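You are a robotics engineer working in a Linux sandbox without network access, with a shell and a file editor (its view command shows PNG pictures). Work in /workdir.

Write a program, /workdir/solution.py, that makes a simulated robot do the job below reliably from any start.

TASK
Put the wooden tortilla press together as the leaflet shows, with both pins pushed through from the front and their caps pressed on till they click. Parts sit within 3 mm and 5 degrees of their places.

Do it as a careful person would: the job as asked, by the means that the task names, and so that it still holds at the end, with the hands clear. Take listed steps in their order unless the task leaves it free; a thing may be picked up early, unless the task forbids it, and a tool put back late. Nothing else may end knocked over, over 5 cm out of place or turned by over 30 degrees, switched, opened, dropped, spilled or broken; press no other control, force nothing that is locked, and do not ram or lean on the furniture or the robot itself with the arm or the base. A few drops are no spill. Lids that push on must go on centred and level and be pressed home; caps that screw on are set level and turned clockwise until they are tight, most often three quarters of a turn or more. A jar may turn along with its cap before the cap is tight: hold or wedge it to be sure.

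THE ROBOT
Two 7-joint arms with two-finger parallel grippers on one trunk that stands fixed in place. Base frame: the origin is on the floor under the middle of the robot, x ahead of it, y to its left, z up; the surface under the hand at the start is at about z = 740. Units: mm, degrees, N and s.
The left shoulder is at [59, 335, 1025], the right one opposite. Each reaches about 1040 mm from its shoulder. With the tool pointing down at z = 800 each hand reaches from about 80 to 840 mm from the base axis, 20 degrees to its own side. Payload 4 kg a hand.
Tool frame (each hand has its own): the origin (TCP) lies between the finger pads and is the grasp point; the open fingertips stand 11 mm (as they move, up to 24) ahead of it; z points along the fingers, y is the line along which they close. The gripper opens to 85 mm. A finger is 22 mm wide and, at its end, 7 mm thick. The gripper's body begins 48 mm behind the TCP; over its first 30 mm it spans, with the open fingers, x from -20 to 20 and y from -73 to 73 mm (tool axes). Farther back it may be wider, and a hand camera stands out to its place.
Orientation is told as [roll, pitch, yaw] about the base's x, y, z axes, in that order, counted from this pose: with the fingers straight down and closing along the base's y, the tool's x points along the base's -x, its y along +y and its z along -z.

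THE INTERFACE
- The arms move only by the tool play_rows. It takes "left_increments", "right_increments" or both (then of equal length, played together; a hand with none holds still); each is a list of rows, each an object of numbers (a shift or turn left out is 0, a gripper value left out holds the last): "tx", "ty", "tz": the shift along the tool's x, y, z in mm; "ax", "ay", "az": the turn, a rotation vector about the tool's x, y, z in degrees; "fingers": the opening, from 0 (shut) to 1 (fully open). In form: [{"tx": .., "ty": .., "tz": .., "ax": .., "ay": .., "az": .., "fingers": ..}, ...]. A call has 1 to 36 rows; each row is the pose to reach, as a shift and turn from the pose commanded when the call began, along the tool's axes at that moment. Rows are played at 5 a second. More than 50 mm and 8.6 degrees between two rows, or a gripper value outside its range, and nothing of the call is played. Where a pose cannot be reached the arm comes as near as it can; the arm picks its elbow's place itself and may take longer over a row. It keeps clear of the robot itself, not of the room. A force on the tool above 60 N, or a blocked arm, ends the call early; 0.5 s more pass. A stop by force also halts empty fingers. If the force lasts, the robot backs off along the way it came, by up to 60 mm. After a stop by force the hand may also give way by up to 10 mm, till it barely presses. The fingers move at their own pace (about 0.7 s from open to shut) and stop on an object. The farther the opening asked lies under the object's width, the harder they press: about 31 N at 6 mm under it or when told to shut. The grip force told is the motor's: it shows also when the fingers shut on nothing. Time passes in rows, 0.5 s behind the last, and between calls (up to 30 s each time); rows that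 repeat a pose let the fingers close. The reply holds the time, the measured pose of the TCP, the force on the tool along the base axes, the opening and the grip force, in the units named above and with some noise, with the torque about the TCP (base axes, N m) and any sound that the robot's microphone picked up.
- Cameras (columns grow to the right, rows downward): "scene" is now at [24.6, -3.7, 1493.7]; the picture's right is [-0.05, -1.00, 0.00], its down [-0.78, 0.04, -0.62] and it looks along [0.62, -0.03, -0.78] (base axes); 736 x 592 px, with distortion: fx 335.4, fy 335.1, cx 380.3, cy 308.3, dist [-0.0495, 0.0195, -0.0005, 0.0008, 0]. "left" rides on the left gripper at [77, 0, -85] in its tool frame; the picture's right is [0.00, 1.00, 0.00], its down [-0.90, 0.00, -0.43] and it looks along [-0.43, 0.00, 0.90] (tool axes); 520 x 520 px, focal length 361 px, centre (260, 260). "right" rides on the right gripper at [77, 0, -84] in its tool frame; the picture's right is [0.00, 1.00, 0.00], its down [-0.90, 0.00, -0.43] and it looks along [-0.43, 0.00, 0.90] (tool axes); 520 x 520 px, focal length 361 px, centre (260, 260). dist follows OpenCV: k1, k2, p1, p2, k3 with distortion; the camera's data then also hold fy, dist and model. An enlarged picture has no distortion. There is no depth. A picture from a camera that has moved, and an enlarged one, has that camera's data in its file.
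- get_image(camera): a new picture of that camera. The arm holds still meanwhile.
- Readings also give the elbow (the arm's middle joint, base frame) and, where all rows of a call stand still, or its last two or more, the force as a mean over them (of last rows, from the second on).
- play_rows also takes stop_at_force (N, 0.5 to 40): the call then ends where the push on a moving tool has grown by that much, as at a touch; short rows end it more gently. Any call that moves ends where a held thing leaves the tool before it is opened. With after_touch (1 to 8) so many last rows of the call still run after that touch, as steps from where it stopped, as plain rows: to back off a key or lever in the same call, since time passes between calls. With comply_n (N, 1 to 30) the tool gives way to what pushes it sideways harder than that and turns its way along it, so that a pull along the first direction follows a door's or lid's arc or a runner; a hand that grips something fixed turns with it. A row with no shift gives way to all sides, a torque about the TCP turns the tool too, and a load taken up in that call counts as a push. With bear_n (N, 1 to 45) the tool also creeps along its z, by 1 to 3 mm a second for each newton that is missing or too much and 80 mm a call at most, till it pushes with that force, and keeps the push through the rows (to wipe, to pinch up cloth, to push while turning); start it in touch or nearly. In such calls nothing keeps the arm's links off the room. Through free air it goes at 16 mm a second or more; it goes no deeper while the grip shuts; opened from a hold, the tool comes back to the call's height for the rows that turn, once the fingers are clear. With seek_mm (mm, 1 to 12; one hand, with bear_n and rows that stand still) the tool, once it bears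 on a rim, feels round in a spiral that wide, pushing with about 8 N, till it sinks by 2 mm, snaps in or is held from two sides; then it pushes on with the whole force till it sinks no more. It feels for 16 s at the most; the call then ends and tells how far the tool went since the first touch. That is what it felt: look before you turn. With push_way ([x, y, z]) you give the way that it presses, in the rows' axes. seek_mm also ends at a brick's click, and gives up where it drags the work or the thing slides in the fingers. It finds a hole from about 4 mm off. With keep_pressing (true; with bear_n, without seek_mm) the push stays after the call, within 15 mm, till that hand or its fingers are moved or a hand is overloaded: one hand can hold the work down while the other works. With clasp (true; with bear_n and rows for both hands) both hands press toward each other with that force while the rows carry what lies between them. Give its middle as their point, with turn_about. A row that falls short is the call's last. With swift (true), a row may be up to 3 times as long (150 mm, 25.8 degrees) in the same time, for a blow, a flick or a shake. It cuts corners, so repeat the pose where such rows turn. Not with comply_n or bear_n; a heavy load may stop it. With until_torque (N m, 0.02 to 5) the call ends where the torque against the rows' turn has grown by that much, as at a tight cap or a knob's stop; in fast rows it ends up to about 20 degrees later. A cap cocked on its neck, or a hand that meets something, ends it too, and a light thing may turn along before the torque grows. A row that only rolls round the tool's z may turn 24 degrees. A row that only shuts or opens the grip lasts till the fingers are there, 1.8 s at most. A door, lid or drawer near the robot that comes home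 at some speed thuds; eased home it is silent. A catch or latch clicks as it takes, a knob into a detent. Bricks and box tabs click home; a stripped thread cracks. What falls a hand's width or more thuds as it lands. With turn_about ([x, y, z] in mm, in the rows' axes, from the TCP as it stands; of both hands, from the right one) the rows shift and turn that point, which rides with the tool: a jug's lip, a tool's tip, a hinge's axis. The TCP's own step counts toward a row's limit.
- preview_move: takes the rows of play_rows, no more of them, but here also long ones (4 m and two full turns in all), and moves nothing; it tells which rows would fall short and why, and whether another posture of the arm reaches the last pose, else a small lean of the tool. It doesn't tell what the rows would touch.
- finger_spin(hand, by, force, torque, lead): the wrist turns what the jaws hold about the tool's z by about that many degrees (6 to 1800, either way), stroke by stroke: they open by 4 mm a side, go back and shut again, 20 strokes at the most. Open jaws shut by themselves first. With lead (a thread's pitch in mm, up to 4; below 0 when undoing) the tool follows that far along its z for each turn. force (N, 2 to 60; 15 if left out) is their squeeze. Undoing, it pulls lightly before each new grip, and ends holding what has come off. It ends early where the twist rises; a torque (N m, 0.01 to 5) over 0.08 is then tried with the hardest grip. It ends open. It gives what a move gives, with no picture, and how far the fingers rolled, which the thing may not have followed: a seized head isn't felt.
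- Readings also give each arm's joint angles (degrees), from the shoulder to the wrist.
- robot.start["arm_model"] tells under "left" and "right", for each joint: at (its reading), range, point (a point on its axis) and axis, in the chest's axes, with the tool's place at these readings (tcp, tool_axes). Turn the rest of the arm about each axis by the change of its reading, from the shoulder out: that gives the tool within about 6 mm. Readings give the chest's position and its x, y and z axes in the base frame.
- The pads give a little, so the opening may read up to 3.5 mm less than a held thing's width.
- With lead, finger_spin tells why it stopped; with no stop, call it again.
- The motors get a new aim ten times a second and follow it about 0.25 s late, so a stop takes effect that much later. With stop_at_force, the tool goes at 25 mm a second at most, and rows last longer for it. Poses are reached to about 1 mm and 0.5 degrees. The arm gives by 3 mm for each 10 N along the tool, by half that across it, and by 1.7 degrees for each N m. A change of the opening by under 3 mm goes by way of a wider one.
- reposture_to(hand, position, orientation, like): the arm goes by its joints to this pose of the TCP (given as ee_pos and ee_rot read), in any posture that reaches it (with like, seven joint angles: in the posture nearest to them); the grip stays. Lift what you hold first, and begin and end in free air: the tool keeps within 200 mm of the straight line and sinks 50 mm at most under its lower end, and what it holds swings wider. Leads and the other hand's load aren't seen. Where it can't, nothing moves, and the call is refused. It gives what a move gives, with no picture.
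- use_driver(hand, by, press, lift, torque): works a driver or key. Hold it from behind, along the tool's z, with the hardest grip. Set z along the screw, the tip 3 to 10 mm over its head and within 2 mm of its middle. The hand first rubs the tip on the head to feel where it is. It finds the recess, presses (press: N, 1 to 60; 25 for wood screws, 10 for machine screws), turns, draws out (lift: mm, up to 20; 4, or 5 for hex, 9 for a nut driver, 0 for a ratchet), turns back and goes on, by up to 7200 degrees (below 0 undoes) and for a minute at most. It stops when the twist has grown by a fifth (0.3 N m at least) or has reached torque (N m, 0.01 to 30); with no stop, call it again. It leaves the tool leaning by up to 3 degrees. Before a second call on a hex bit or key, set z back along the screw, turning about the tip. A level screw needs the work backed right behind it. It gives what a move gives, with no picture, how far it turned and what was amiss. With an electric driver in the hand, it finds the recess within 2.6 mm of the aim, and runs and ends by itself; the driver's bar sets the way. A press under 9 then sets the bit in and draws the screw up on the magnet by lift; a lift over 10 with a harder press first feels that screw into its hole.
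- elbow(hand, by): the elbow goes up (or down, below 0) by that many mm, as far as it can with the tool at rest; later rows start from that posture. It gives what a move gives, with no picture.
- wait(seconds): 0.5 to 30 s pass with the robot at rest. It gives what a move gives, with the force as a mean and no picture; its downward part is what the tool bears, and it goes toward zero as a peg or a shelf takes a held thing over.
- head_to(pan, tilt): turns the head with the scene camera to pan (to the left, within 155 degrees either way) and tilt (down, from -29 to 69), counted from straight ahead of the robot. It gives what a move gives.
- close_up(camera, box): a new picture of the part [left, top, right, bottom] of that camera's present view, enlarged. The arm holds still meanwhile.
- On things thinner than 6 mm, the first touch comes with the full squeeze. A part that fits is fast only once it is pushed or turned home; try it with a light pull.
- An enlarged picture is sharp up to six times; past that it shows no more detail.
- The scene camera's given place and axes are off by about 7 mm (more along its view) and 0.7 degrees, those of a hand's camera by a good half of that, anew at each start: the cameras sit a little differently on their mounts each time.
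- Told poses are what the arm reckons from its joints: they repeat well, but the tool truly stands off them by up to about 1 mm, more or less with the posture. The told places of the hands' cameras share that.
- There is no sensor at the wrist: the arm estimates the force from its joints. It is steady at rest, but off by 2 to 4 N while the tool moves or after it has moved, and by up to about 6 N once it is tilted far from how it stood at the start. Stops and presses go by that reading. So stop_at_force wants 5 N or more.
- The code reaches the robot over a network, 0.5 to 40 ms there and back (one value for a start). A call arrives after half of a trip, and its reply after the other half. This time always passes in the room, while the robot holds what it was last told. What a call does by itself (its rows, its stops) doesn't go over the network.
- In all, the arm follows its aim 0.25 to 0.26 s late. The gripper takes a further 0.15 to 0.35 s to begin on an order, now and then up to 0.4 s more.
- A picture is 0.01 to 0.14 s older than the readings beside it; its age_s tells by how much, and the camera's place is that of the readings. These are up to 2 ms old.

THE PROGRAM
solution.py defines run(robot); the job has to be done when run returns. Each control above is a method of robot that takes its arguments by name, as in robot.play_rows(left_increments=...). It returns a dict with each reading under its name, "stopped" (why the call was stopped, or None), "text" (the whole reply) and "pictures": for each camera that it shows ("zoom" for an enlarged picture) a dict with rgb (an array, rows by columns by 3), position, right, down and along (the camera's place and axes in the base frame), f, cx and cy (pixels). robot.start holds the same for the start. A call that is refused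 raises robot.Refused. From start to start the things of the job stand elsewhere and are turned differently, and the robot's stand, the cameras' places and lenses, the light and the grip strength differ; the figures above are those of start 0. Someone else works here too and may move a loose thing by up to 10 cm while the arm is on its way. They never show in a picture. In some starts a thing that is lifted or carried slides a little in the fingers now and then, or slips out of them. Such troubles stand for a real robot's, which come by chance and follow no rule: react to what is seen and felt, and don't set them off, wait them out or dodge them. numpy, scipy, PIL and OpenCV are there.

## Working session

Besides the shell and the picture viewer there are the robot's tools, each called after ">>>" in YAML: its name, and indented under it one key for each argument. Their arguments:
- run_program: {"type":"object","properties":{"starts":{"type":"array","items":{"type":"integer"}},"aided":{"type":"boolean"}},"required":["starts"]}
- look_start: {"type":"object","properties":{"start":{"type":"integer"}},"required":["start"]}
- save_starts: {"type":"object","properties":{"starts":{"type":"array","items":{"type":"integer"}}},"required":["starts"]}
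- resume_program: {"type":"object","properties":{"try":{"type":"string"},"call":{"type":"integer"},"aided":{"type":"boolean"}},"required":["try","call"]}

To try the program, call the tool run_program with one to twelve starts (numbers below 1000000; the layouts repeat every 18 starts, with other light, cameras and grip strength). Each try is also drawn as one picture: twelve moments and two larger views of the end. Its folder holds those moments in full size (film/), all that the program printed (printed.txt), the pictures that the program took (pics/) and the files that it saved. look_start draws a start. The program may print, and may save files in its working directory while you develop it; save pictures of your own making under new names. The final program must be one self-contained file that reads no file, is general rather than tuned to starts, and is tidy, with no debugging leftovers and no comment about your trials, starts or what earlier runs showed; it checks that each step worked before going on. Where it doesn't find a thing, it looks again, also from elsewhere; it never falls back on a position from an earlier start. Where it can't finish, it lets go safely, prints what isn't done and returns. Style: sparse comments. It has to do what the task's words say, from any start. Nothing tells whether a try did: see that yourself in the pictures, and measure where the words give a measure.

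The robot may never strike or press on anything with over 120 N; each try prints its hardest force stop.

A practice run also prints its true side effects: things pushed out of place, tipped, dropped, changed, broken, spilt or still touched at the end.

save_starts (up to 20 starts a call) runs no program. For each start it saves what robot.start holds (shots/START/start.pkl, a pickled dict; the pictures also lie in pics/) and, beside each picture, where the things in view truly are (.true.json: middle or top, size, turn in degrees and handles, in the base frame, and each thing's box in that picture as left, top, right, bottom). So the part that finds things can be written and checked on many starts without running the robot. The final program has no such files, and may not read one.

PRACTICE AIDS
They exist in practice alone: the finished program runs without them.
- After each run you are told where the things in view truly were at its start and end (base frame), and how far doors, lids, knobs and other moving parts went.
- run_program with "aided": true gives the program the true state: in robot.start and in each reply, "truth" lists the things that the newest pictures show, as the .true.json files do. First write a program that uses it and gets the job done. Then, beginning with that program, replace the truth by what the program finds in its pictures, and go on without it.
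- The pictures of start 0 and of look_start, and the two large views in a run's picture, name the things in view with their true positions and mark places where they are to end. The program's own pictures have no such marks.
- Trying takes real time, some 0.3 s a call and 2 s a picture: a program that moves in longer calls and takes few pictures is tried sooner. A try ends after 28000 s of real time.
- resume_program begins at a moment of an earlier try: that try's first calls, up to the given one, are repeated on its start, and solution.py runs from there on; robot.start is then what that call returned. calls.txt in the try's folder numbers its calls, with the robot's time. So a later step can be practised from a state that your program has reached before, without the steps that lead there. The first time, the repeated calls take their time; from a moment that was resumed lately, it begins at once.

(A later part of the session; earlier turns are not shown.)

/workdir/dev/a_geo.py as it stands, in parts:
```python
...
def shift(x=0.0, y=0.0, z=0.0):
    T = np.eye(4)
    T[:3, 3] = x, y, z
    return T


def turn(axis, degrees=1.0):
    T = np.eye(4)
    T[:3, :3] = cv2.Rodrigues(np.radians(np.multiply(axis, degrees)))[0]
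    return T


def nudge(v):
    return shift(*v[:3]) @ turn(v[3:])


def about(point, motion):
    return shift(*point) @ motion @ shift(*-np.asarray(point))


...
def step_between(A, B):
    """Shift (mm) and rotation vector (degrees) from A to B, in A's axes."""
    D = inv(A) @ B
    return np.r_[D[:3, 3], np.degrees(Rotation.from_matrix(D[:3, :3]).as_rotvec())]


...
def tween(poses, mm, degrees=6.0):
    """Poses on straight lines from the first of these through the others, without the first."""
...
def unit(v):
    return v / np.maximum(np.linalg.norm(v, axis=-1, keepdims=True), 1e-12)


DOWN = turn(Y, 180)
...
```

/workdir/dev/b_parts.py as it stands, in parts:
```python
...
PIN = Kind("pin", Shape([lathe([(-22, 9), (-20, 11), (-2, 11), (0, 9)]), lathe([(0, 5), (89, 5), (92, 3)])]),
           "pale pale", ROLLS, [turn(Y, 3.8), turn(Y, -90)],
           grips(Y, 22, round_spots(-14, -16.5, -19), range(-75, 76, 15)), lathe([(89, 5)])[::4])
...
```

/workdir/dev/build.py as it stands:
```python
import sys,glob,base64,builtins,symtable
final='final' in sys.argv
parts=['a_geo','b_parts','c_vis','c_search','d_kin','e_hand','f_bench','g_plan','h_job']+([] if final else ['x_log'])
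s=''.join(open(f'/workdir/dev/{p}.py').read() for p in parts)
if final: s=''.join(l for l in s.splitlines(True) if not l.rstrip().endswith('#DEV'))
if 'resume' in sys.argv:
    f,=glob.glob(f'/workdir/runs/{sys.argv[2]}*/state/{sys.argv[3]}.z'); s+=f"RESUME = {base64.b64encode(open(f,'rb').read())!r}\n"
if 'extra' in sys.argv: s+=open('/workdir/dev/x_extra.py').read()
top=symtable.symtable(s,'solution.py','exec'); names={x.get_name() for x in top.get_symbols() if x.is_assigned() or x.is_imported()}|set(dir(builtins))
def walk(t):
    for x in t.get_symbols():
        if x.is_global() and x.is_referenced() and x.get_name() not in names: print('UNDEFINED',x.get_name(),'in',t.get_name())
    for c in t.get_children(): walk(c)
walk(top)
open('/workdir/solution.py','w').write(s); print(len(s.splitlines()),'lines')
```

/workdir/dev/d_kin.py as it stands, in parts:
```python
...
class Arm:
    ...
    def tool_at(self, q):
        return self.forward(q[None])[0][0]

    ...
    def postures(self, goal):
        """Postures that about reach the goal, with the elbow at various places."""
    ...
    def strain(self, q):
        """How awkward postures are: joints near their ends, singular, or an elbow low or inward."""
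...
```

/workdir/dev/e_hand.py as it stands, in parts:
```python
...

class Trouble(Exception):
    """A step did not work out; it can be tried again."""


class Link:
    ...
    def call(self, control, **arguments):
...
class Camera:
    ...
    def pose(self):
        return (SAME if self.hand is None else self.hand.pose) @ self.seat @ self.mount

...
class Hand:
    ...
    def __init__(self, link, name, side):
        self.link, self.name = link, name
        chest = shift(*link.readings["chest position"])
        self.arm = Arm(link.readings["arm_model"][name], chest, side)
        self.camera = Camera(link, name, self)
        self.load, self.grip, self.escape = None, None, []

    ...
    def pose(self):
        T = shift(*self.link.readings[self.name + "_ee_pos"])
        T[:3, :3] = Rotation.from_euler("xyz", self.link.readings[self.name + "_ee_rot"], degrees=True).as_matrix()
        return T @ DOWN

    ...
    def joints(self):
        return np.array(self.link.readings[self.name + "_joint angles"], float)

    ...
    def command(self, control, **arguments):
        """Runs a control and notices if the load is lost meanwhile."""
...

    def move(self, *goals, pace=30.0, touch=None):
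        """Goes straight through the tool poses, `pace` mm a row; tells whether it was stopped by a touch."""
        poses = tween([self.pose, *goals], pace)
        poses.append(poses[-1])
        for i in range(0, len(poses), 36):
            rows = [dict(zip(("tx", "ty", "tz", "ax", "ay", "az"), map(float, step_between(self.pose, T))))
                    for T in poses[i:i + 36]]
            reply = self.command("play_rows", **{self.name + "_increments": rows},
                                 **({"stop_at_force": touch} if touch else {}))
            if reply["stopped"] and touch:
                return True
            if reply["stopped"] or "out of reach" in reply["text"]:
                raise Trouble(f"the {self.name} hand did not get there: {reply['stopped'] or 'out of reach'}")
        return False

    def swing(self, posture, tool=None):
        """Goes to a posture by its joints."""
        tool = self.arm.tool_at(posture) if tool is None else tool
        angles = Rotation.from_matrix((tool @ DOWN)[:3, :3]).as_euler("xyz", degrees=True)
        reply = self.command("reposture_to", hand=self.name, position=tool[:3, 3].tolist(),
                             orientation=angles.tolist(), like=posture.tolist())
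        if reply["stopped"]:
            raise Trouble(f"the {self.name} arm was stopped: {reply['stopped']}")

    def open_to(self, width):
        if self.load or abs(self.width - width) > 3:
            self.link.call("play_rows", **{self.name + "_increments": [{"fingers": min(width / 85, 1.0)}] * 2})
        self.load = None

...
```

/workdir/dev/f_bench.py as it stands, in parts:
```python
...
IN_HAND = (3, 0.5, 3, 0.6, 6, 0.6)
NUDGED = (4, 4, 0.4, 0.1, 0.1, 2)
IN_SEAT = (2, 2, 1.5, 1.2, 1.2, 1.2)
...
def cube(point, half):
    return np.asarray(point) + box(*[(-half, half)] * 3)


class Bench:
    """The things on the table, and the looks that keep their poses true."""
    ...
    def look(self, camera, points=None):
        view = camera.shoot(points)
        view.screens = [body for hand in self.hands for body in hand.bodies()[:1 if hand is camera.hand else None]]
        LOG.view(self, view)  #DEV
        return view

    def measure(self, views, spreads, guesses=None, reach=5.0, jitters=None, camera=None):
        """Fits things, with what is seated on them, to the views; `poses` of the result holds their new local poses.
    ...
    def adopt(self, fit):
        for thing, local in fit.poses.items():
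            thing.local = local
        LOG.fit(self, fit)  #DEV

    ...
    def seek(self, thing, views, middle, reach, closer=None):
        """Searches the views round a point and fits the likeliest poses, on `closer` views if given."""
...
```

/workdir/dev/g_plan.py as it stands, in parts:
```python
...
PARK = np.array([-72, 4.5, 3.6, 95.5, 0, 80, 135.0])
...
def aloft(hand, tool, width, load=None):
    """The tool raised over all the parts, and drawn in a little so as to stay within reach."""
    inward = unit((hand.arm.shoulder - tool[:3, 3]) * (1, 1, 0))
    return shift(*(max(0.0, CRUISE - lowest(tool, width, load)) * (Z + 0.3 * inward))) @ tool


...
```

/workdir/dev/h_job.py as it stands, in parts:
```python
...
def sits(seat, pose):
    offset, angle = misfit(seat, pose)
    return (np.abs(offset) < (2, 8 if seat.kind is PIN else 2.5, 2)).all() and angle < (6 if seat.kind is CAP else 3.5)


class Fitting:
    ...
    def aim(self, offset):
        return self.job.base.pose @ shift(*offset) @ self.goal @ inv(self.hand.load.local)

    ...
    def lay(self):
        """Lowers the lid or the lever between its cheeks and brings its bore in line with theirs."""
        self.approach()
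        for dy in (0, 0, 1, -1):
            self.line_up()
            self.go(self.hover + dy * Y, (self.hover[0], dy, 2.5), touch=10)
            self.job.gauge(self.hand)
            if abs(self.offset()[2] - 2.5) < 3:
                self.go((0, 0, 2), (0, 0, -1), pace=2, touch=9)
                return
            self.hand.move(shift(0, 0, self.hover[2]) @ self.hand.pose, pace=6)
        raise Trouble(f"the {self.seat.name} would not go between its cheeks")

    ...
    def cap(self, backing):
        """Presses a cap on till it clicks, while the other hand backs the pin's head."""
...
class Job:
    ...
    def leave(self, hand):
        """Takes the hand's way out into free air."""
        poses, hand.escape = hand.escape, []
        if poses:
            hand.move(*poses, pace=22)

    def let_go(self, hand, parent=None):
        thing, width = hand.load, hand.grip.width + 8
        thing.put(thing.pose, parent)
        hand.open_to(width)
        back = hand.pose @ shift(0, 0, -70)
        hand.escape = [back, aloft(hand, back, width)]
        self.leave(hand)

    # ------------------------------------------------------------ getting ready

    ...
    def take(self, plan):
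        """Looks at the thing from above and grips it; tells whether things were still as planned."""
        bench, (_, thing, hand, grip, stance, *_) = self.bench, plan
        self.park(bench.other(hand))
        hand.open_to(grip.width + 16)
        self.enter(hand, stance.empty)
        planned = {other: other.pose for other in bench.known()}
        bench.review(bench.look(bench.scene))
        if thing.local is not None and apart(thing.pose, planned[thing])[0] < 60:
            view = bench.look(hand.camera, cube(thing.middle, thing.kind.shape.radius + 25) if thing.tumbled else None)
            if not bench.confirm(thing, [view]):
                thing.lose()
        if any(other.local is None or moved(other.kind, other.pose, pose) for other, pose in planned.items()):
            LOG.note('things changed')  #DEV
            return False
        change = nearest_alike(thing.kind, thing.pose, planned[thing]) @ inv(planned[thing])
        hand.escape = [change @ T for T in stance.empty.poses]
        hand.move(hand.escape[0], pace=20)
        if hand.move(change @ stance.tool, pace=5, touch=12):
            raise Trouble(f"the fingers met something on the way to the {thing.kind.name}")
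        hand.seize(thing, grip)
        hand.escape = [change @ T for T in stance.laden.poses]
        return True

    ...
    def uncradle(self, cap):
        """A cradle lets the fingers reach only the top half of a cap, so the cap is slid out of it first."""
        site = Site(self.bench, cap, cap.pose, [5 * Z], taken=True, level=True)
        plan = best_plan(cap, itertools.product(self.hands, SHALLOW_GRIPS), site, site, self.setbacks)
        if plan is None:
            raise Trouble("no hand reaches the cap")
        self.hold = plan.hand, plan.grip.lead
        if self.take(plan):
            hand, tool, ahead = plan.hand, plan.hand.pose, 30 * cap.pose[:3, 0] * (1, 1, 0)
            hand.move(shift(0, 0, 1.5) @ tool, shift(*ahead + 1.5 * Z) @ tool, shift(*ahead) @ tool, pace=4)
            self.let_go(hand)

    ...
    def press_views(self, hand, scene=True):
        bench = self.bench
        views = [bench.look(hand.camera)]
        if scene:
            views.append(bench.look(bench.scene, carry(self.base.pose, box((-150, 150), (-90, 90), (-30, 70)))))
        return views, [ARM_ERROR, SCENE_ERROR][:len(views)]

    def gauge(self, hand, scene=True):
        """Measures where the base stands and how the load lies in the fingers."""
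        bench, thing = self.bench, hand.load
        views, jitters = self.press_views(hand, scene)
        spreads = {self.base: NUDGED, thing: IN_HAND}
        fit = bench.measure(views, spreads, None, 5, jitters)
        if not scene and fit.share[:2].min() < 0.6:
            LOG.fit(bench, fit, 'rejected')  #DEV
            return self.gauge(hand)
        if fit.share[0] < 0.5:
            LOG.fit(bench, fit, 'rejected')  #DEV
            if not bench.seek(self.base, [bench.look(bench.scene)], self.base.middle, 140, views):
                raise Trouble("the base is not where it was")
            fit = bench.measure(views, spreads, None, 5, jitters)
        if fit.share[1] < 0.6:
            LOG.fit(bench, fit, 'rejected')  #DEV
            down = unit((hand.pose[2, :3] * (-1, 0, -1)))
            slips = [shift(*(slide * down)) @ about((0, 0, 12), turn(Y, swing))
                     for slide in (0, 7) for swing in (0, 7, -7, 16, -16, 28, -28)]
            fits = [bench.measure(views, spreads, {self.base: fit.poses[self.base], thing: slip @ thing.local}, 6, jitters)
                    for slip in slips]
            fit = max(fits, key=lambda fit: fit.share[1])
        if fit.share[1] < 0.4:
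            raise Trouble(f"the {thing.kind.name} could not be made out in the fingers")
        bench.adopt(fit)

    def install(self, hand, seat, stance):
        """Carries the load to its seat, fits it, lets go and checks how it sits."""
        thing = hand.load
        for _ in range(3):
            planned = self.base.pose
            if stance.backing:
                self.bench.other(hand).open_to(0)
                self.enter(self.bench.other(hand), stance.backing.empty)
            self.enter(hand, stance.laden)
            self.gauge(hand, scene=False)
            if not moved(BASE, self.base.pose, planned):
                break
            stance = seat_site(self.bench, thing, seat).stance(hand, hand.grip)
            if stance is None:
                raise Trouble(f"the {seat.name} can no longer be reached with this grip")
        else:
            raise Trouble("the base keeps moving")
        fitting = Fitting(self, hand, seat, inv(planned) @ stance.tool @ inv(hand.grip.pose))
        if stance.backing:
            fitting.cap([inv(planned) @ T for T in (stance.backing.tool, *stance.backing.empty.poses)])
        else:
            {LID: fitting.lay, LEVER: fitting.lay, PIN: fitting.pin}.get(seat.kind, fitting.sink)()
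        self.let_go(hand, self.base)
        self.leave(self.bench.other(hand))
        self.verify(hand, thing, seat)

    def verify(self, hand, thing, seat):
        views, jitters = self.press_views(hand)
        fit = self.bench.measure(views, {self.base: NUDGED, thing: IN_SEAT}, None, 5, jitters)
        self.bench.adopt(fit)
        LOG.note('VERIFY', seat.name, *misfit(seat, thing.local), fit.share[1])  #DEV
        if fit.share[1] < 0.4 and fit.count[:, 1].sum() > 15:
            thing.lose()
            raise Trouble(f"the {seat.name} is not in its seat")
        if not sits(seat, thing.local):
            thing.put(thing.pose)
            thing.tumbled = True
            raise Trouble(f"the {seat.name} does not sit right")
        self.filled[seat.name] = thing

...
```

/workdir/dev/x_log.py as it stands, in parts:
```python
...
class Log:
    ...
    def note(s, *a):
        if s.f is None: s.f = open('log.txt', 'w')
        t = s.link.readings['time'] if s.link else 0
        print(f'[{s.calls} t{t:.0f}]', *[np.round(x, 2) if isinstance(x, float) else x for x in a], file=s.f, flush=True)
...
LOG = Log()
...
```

```bash
cd /workdir/dev; cat > x_extra.py <<'E'
def run(robot):
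    LOG.start = robot.start
    b = Bench(robot); h = b.hands[0]; t0=time.time()
    T = shift(550, 100, 930) @ turn(Y, -15) @ DOWN
    q = h.arm.postures(T); q = q[h.arm.strain(q).argmin()]
    b.hands[1].swing(PARK); h.swing(q, T); cmd = T
    LOG.note('swing', h.pose[:3,3]-cmd[:3,3], step_between(cmd, h.pose)[3:], time.time()-t0)
    def go(goal, pace, hold, **k):
        nonlocal cmd
        P = tween([cmd, goal], pace); P += [P[-1]] * hold; t0=time.time(); r0=b.link.readings['time']
        b.link.call('play_rows', left_increments=[dict(zip(("tx", "ty", "tz", "ax", "ay", "az"), map(float, step_between(cmd, A)))) for A in P], **k); cmd = goal
        LOG.note('go', pace, hold, h.pose[:3,3]-cmd[:3,3], step_between(cmd, h.pose)[3:], h.force, 'real', time.time()-t0, 'robot', b.link.readings['time']-r0)
    for i in range(5): go(cmd, 5, 0)
    for i in range(3): b.link.call('wait', seconds=0.5); LOG.note('wait', h.pose[:3,3]-cmd[:3,3])
    for hold in (0, 1, 4):
        for v in ((0,0,-30),(0,1,0),(0,0,30),(1,0,0),(0,0,-30),(0,0,30)): go(shift(*v) @ cmd, 5, hold)
    for v in ((0,0,-30),(0,0,30),(0,0,-30),(0,0,30)): go(shift(*v) @ cmd, 2.5, 1, stop_at_force=12)
    for i in range(2):
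        t0=time.time(); b.look(h.camera); LOG.note('hand pic', time.time()-t0)
        t0=time.time(); b.look(h.camera, cube((550,100,770),30)); LOG.note('hand zoom', time.time()-t0)
        t0=time.time(); b.look(b.scene); LOG.note('scene pic', time.time()-t0)
        t0=time.time(); b.look(b.scene, cube((550,100,770),100)); LOG.note('scene zoom', time.time()-t0)
E
python3 build.py extra
```

```text
1970 lines
```

>>> run_program:
  starts: [0,1]

```text
start 0: the program ran to its end; ended at 61 s after 40 calls; force stops 0; side effects: none; picture: runs/013_start0/film.png
truly, at the start (base frame, mm): wooden press base middle [550.0, 79.0, 755.0], turned 68.0 degrees; short hinge block middle [437.0, 422.0, 765.0], turned 44.0 degrees; tall lever post middle [514.0, 294.0, 792.0], turned 92.0 degrees; short hinge block middle [670.0, 359.0, 765.0], turned -4.0 degrees; tall lever post middle [729.0, 344.0, 792.0], turned 138.0 degrees; wooden press lid middle [700.0, -411.0, 766.0], turned 55.0 degrees; wooden press lever middle [773.0, 54.0, 753.0], turned 85.0 degrees; wooden hinge pin middle [454.0, -211.0, 761.0], turned -85.0 degrees; wooden hinge pin middle [459.0, -266.0, 761.0], turned -85.0 degrees; pin cap middle [464.0, -326.0, 761.0], turned -85.0 degrees; pin cap middle [469.0, -381.0, 761.0], turned -85.0 degrees; pin rest middle [461.0, -296.0, 750.0], turned -85.0 degrees
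truly, at the end (base frame, mm): wooden press base middle [550.0, 79.0, 755.0], turned 68.0 degrees; short hinge block middle [437.0, 422.0, 765.0], turned 44.0 degrees; tall lever post middle [514.0, 294.0, 792.0], turned 92.0 degrees; short hinge block middle [670.0, 359.0, 765.0], turned -4.0 degrees; tall lever post middle [729.0, 344.0, 792.0], turned 138.0 degrees; wooden press lid middle [700.0, -411.0, 766.0], turned 55.0 degrees; wooden press lever middle [773.0, 54.0, 753.0], turned 85.0 degrees; wooden hinge pin middle [454.0, -211.0, 761.0], turned -85.0 degrees; wooden hinge pin middle [459.0, -266.0, 761.0], turned -85.0 degrees; pin cap middle [464.0, -326.0, 761.0], turned -85.0 degrees; pin cap middle [469.0, -381.0, 761.0], turned -85.0 degrees; leaflet middle [951.0, -69.0, 873.0], turned -90.0 degrees; pin rest middle [461.0, -296.0, 750.0], turned -85.0 degrees

start 1: the program ran to its end; ended at 60 s after 40 calls; force stops 0; side effects: none; picture: runs/013_start1/film.png
truly, at the start (base frame, mm): wooden press base middle [607.0, -6.0, 755.0], turned 67.0 degrees; short hinge block middle [660.0, 255.0, 765.0], turned 77.0 degrees; tall lever post middle [467.0, 206.0, 792.0], turned -89.0 degrees; short hinge block middle [413.0, 9.0, 765.0], turned 116.0 degrees; tall lever post middle [557.0, 286.0, 792.0], turned -88.0 degrees; wooden press lid middle [734.0, -413.0, 766.0], turned 121.0 degrees; wooden press lever middle [442.0, 392.0, 753.0], turned -86.0 degrees; wooden hinge pin middle [501.0, -262.0, 761.0], turned -102.0 degrees; wooden hinge pin middle [489.0, -315.0, 761.0], turned -102.0 degrees; pin cap middle [476.0, -374.0, 761.0], turned -102.0 degrees; pin cap middle [465.0, -428.0, 761.0], turned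 -102.0 degrees; pin rest middle [483.0, -345.0, 750.0], turned -102.0 degrees
truly, at the end (base frame, mm): wooden press base middle [607.0, -6.0, 755.0], turned 67.0 degrees; short hinge block middle [660.0, 255.0, 765.0], turned 77.0 degrees; tall lever post middle [467.0, 206.0, 792.0], turned -89.0 degrees; short hinge block middle [413.0, 9.0, 765.0], turned 116.0 degrees; tall lever post middle [557.0, 286.0, 792.0], turned -88.0 degrees; wooden press lid middle [734.0, -413.0, 766.0], turned 121.0 degrees; wooden press lever middle [442.0, 392.0, 753.0], turned -86.0 degrees; wooden hinge pin middle [501.0, -262.0, 761.0], turned -102.0 degrees; wooden hinge pin middle [489.0, -315.0, 761.0], turned -102.0 degrees; pin cap middle [476.0, -374.0, 761.0], turned -102.0 degrees; pin cap middle [465.0, -428.0, 761.0], turned -102.0 degrees; leaflet middle [930.0, -44.0, 873.0], turned -93.0 degrees
```

```bash
cd /workdir/runs; ls -la --time-style=full-iso 013*/log.txt 013*/solution.py 013*/film.png; sed -E 's/  +/ /g' 013_start0/log.txt
```

```text
-rw-r--r-- 1 agent agent 1221302 1970-01-01 00:00:00.000000000 +0000 013_start0/film.png
-rw-r--r-- 1 agent agent    2630 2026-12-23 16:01:31.206139386 +0000 013_start0/log.txt
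-rw-r--r-- 1 agent agent   97369 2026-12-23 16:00:01.323084299 +0000 013_start0/solution.py
-rw-r--r-- 1 agent agent 1250327 1970-01-01 00:00:00.000000000 +0000 013_start1/film.png
-rw-r--r-- 1 agent agent    2618 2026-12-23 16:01:29.718139332 +0000 013_start1/log.txt
-rw-r--r-- 1 agent agent   97369 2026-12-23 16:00:00.530186536 +0000 013_start1/solution.py
[2 t6] swing [-0.1 0. -0.1] [-0.13 0.2 -0.1 ] 6.88
[3 t7] go 5 0 [-0.1 -0.1 0.1] [-0.13 0.2 -0.1 ] [1.2 0. 1. ] real 2.12 robot 0.7
[4 t8] go 5 0 [-0.1 -0.1 0.1] [-0.13 0.2 -0.1 ] [ 1.1 -0.3 1.3] real 0.82 robot 0.7
[5 t8] go 5 0 [-0.1 -0.1 0.1] [-0.13 0.2 -0.1 ] [ 1.4 -0.3 1.5] real 0.78 robot 0.8
[6 t9] go 5 0 [-0.1 0. 0.1] [-0.13 0.2 -0.1 ] [ 1.4 -0.4 1.4] real 0.82 robot 0.7
[7 t10] go 5 0 [-0.1 0. 0.1] [-0.13 0.2 -0.1 ] [ 1.7 -0.8 1.1] real 0.82 robot 0.7
[8 t11] wait [-0.1 -0.1 0.1]
[9 t12] wait [-0.1 -0.1 0.1]
[10 t13] wait [-0.1 -0.1 0.1]
[11 t15] go 5 0 [ 0.4 -0.5 -0.3] [-0.13 0.2 -0.1 ] [ 1.4 -0.5 1.2] real 2.17 robot 1.9
[12 t16] go 5 0 [ 0.4 -0.3 -0.3] [-0.13 0.2 -0.1 ] [ 1.1 -1.2 0.9] real 0.74 robot 0.7
[13 t18] go 5 0 [-0.2 0.1 0.3] [-0.13 0.2 -0.1 ] [ 1.7 -1.3 -0.6] real 1.95 robot 2.0
[14 t18] go 5 0 [-0.2 0.1 0.3] [-0.13 0.2 -0.1 ] [ 1.3 -0.5 -0.5] real 1.92 robot 0.7
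[15 t20] go 5 0 [ 0.1 -0.4 0.5] [-0.13 0.2 -0.1 ] [1.6 0.8 1.5] real 1.92 robot 2.0
[16 t22] go 5 0 [ 0.2 0. -0.1] [0. 0.1 0. ] [ 1.8 -0.2 -0.7] real 2.21 robot 1.9
[17 t24] go 5 1 [ 0.1 0.3 -0.4] [-0.1 0.1 0. ] [1. 1.1 1.8] real 2.34 robot 2.1
[18 t25] go 5 1 [ 0.2 0.5 -0.2] [0. 0.1 0. ] [1.9 0.4 0.8] real 1.98 robot 1.0
[19 t28] go 5 1 [ 0.2 -0.2 0.2] [0. 0.1 0. ] [ 1.9 0.5 -1.4] real 2.01 robot 2.1
[20 t28] go 5 1 [ 0.1 -0.3 0.1] [0. 0.1 0. ] [0.8 1.6 0.3] real 1.03 robot 0.9
[21 t31] go 5 1 [ 0.4 -0.1 -0.2] [0. 0.1 0. ] [0.7 0.4 1. ] real 2.4 robot 2.2
[22 t33] go 5 1 [ 0.4 0.2 -0.2] [0. 0.1 0. ] [ 0.6 -0.4 -0.8] real 3.52 robot 2.1
[23 t36] go 5 4 [0.2 0.4 0.1] [0. 0.1 0. ] [ 2.1 -0.3 -0.1] real 2.7 robot 2.8
[24 t37] go 5 4 [ 0. 0.4 -0.1] [0. 0.1 0. ] [ 1.4 -1. 0.3] real 1.63 robot 1.5
[25 t40] go 5 4 [-0.3 -0.2 -0.1] [0. 0.1 0. ] [ 2.1 0. -0.1] real 4.04 robot 2.7
[26 t41] go 5 4 [-0.2 -0.3 -0.1] [0. 0.1 0. ] [ 1.5 -0.3 0.6] real 1.52 robot 1.6
[27 t44] go 5 4 [ 0. -0.1 -0.5] [0. 0.1 0. ] [ 1.3 -1.5 1.5] real 2.86 robot 2.7
[28 t47] go 5 4 [ 0.2 -0.2 -0.3] [0. 0.1 0. ] [1.5 0.5 0.2] real 3.9 robot 2.8
[29 t50] go 2.5 1 [0.6 0.4 0.1] [0. 0.1 0. ] [0.9 0.4 1.2] real 3.63 robot 3.3
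[30 t53] go 2.5 1 [0.4 0.2 0.4] [0. 0.1 0. ] [ 0.7 -0.5 -0.2] real 4.63 robot 3.3
[31 t57] go 2.5 1 [-0.3 -0.2 -0.3] [-0.1 0.1 0. ] [1.7 0.2 1.1] real 3.58 robot 3.4
[32 t60] go 2.5 1 [ 0.4 -0.2 -0.4] [0. 0.1 0. ] [ 0.9 -0.4 -0.2] real 5.01 robot 3.3
[33 t60] hand pic 1.52
[34 t60] hand zoom 1.51
[35 t60] scene pic 2.28
[36 t60] scene zoom 2.03
[37 t60] hand pic 1.42
[38 t60] hand zoom 1.36
[39 t60] scene pic 2.4
[40 t60] scene zoom 2.1
```

```bash
cd /workdir/dev; ls; python3 - <<'E'
s=open('e_hand.py').read()
s=s.replace("self.load, self.grip, self.escape = None, None, []","self.load, self.grip, self.escape, self.aim = None, None, [], self.pose")
old=s[s.index("    def move(self"):s.index("    def open_to")]
new='''    def move(self, *goals, pace=30.0, touch=None):
        """Goes straight through the tool poses, `pace` mm a row; tells whether it was stopped by a touch."""
        poses = tween([self.pose, *goals], pace)
        poses.append(poses[-1])
        for i in range(0, len(poses), 36):
            # Rows count from the last aim; only a miss beyond the arm's usual scatter is made up for.
            start = self.pose @ nudge(np.clip(step_between(self.pose, self.aim), -SCATTER, SCATTER))
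            rows = [dict(zip(("tx", "ty", "tz", "ax", "ay", "az"), map(float, step_between(start, T))))
                    for T in poses[i:i + 36]]
            reply = self.command("play_rows", **{self.name + "_increments": rows},
                                 **({"stop_at_force": touch} if touch else {}))
            self.aim = self.pose if reply["stopped"] else poses[i:i + 36][-1]
            if reply["stopped"] and touch:
                return True
            if reply["stopped"] or "out of reach" in reply["text"]:
                raise Trouble(f"the {self.name} hand did not get there: {reply['stopped'] or 'out of reach'}")
        return False

    def swing(self, posture, tool=None):
        """Goes to a posture by its joints."""
        self.aim = self.arm.tool_at(posture) if tool is None else tool
        angles = Rotation.from_matrix((self.aim @ DOWN)[:3, :3]).as_euler("xyz", degrees=True)
        reply = self.command("reposture_to", hand=self.name, position=self.aim[:3, 3].tolist(),
                             orientation=angles.tolist(), like=posture.tolist())
        if reply["stopped"]:
            raise Trouble(f"the {self.name} arm was stopped: {reply['stopped']}")

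'''
s=s.replace(old,new)
s=s.replace('class Trouble(Exception):','SCATTER = np.array([0.7, 0.7, 0.7, 0.15, 0.15, 0.15])\n\n\nclass Trouble(Exception):')
open('e_hand.py','w').write(s)

s=open('h_job.py').read()
# gauge: always try several slides
old=s[s.index("    def gauge(self"):s.index("    def install(")]
new='''    def gauge(self, hand, scene=True):
        """Measures where the base stands and how the load lies in the fingers."""
        bench, thing = self.bench, hand.load
        views, jitters = self.press_views(hand, scene)
        spreads = {self.base: NUDGED, thing: IN_HAND}
        fit = bench.measure(views, spreads, None, 5, jitters)
        if fit.share[0] < 0.5:
            LOG.fit(bench, fit, 'rejected')  #DEV
            if not scene:
                return self.gauge(hand)
            if not bench.seek(self.base, [bench.look(bench.scene)], self.base.middle, 140, views):
                raise Trouble("the base is not where it was")
            fit = bench.measure(views, spreads, None, 5, jitters)
        down = unit(hand.pose[2, :3] * (-1, 0, -1))
        slips = [(slide, 0) for slide in (4, 9, 15, 22)]
        slips += itertools.product((0, 8, 16), (7, -7, 16, -16, 28, -28))
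        for i, (slide, swing) in enumerate(slips):
            if fit.share[1] > (0.65 if swing else 0.93):
                break
            guess = shift(*(slide * down)) @ about((0, 0, 12), turn(Y, swing)) @ thing.local
            rival = bench.measure(views, spreads, {self.base: fit.poses[self.base], thing: guess}, 4 + 2 * bool(swing), jitters)
            if rival.share[1] > fit.share[1] + 0.04 and rival.hits[:, 1].sum() > 0.9 * fit.hits[:, 1].sum():
                LOG.note('   slip', slide, swing, fit.share[1], rival.share[1])  #DEV
                fit = rival
        if fit.share[1] < 0.45:
            LOG.fit(bench, fit, 'rejected')  #DEV
            if not scene:
                return self.gauge(hand)
            raise Trouble(f"the {thing.kind.name} could not be made out in the fingers")
        bench.adopt(fit)

'''
s=s.replace(old,new.replace("for i, (slide, swing) in enumerate(slips):","for slide, swing in slips:"))
s=s.replace("""        fit = self.bench.measure(views, {self.base: NUDGED, thing: IN_SEAT}, None, 5, jitters)
        self.bench.adopt(fit)
""","""        fit = max((self.bench.measure(views, {self.base: NUDGED, thing: IN_SEAT}, {thing: thing.local @ shift(-out)}, 5, jitters)
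                   for out in ((0, 5, 10, 15) if seat.kind is PIN else (0,))), key=lambda fit: fit.share[1])
        self.bench.adopt(fit)
""")
s=s.replace("(2, 8 if seat.kind is PIN else 2.5, 2)","(2, 16 if seat.kind is PIN else 2.5, 2)")
s=s.replace("""            view = bench.look(hand.camera, cube(thing.middle, thing.kind.shape.radius + 25) if thing.tumbled else None)
""","""            view = bench.look(hand.camera, cube(thing.middle, thing.kind.shape.radius + 16))
""")
s=s.replace("""        hand.escape = [back, aloft(hand, back, width)]
        self.leave(hand)
""","""        hand.escape = [back, aloft(hand, back, width)]
        hand.move(hand.pose @ shift(0, 0, -22), pace=7)
        self.leave(hand)
""")
s=s.replace("""            self.go(self.hover + dy * Y, (self.hover[0], dy, 2.5), touch=10)
""","""            x, _, top = self.hover
            sweep = [(x, dy + side, top - drop) for side, drop in ((0, 0), (0, 8.5), (1.4, 9), (-1.4, 9.5), (0, 10))]
            self.go(*sweep, (x, 0, 2.5), touch=12)
""")
s=s.replace("30 * cap.pose[:3, 0]","25 * cap.pose[:3, 0]")
open('h_job.py','w').write(s)
E
python3 build.py
```

```text
a_geo.py
b_parts.py
build.py
c_search.py
c_vis.py
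col.py
d_kin.py
e_hand.py
f_bench.py
fake.py
g_plan.py
h_job.py
lib.py
lib0.py
meas1.py
meas2.py
meas3.py
old
sh.py
sl.sh
t_kin.py
t_plan.py
t_search.py
t_survey.py
tools.py
x_bot.py
x_collect.py
x_exp.py
x_extra.py
x_log.py
xb.sh
1963 lines
```

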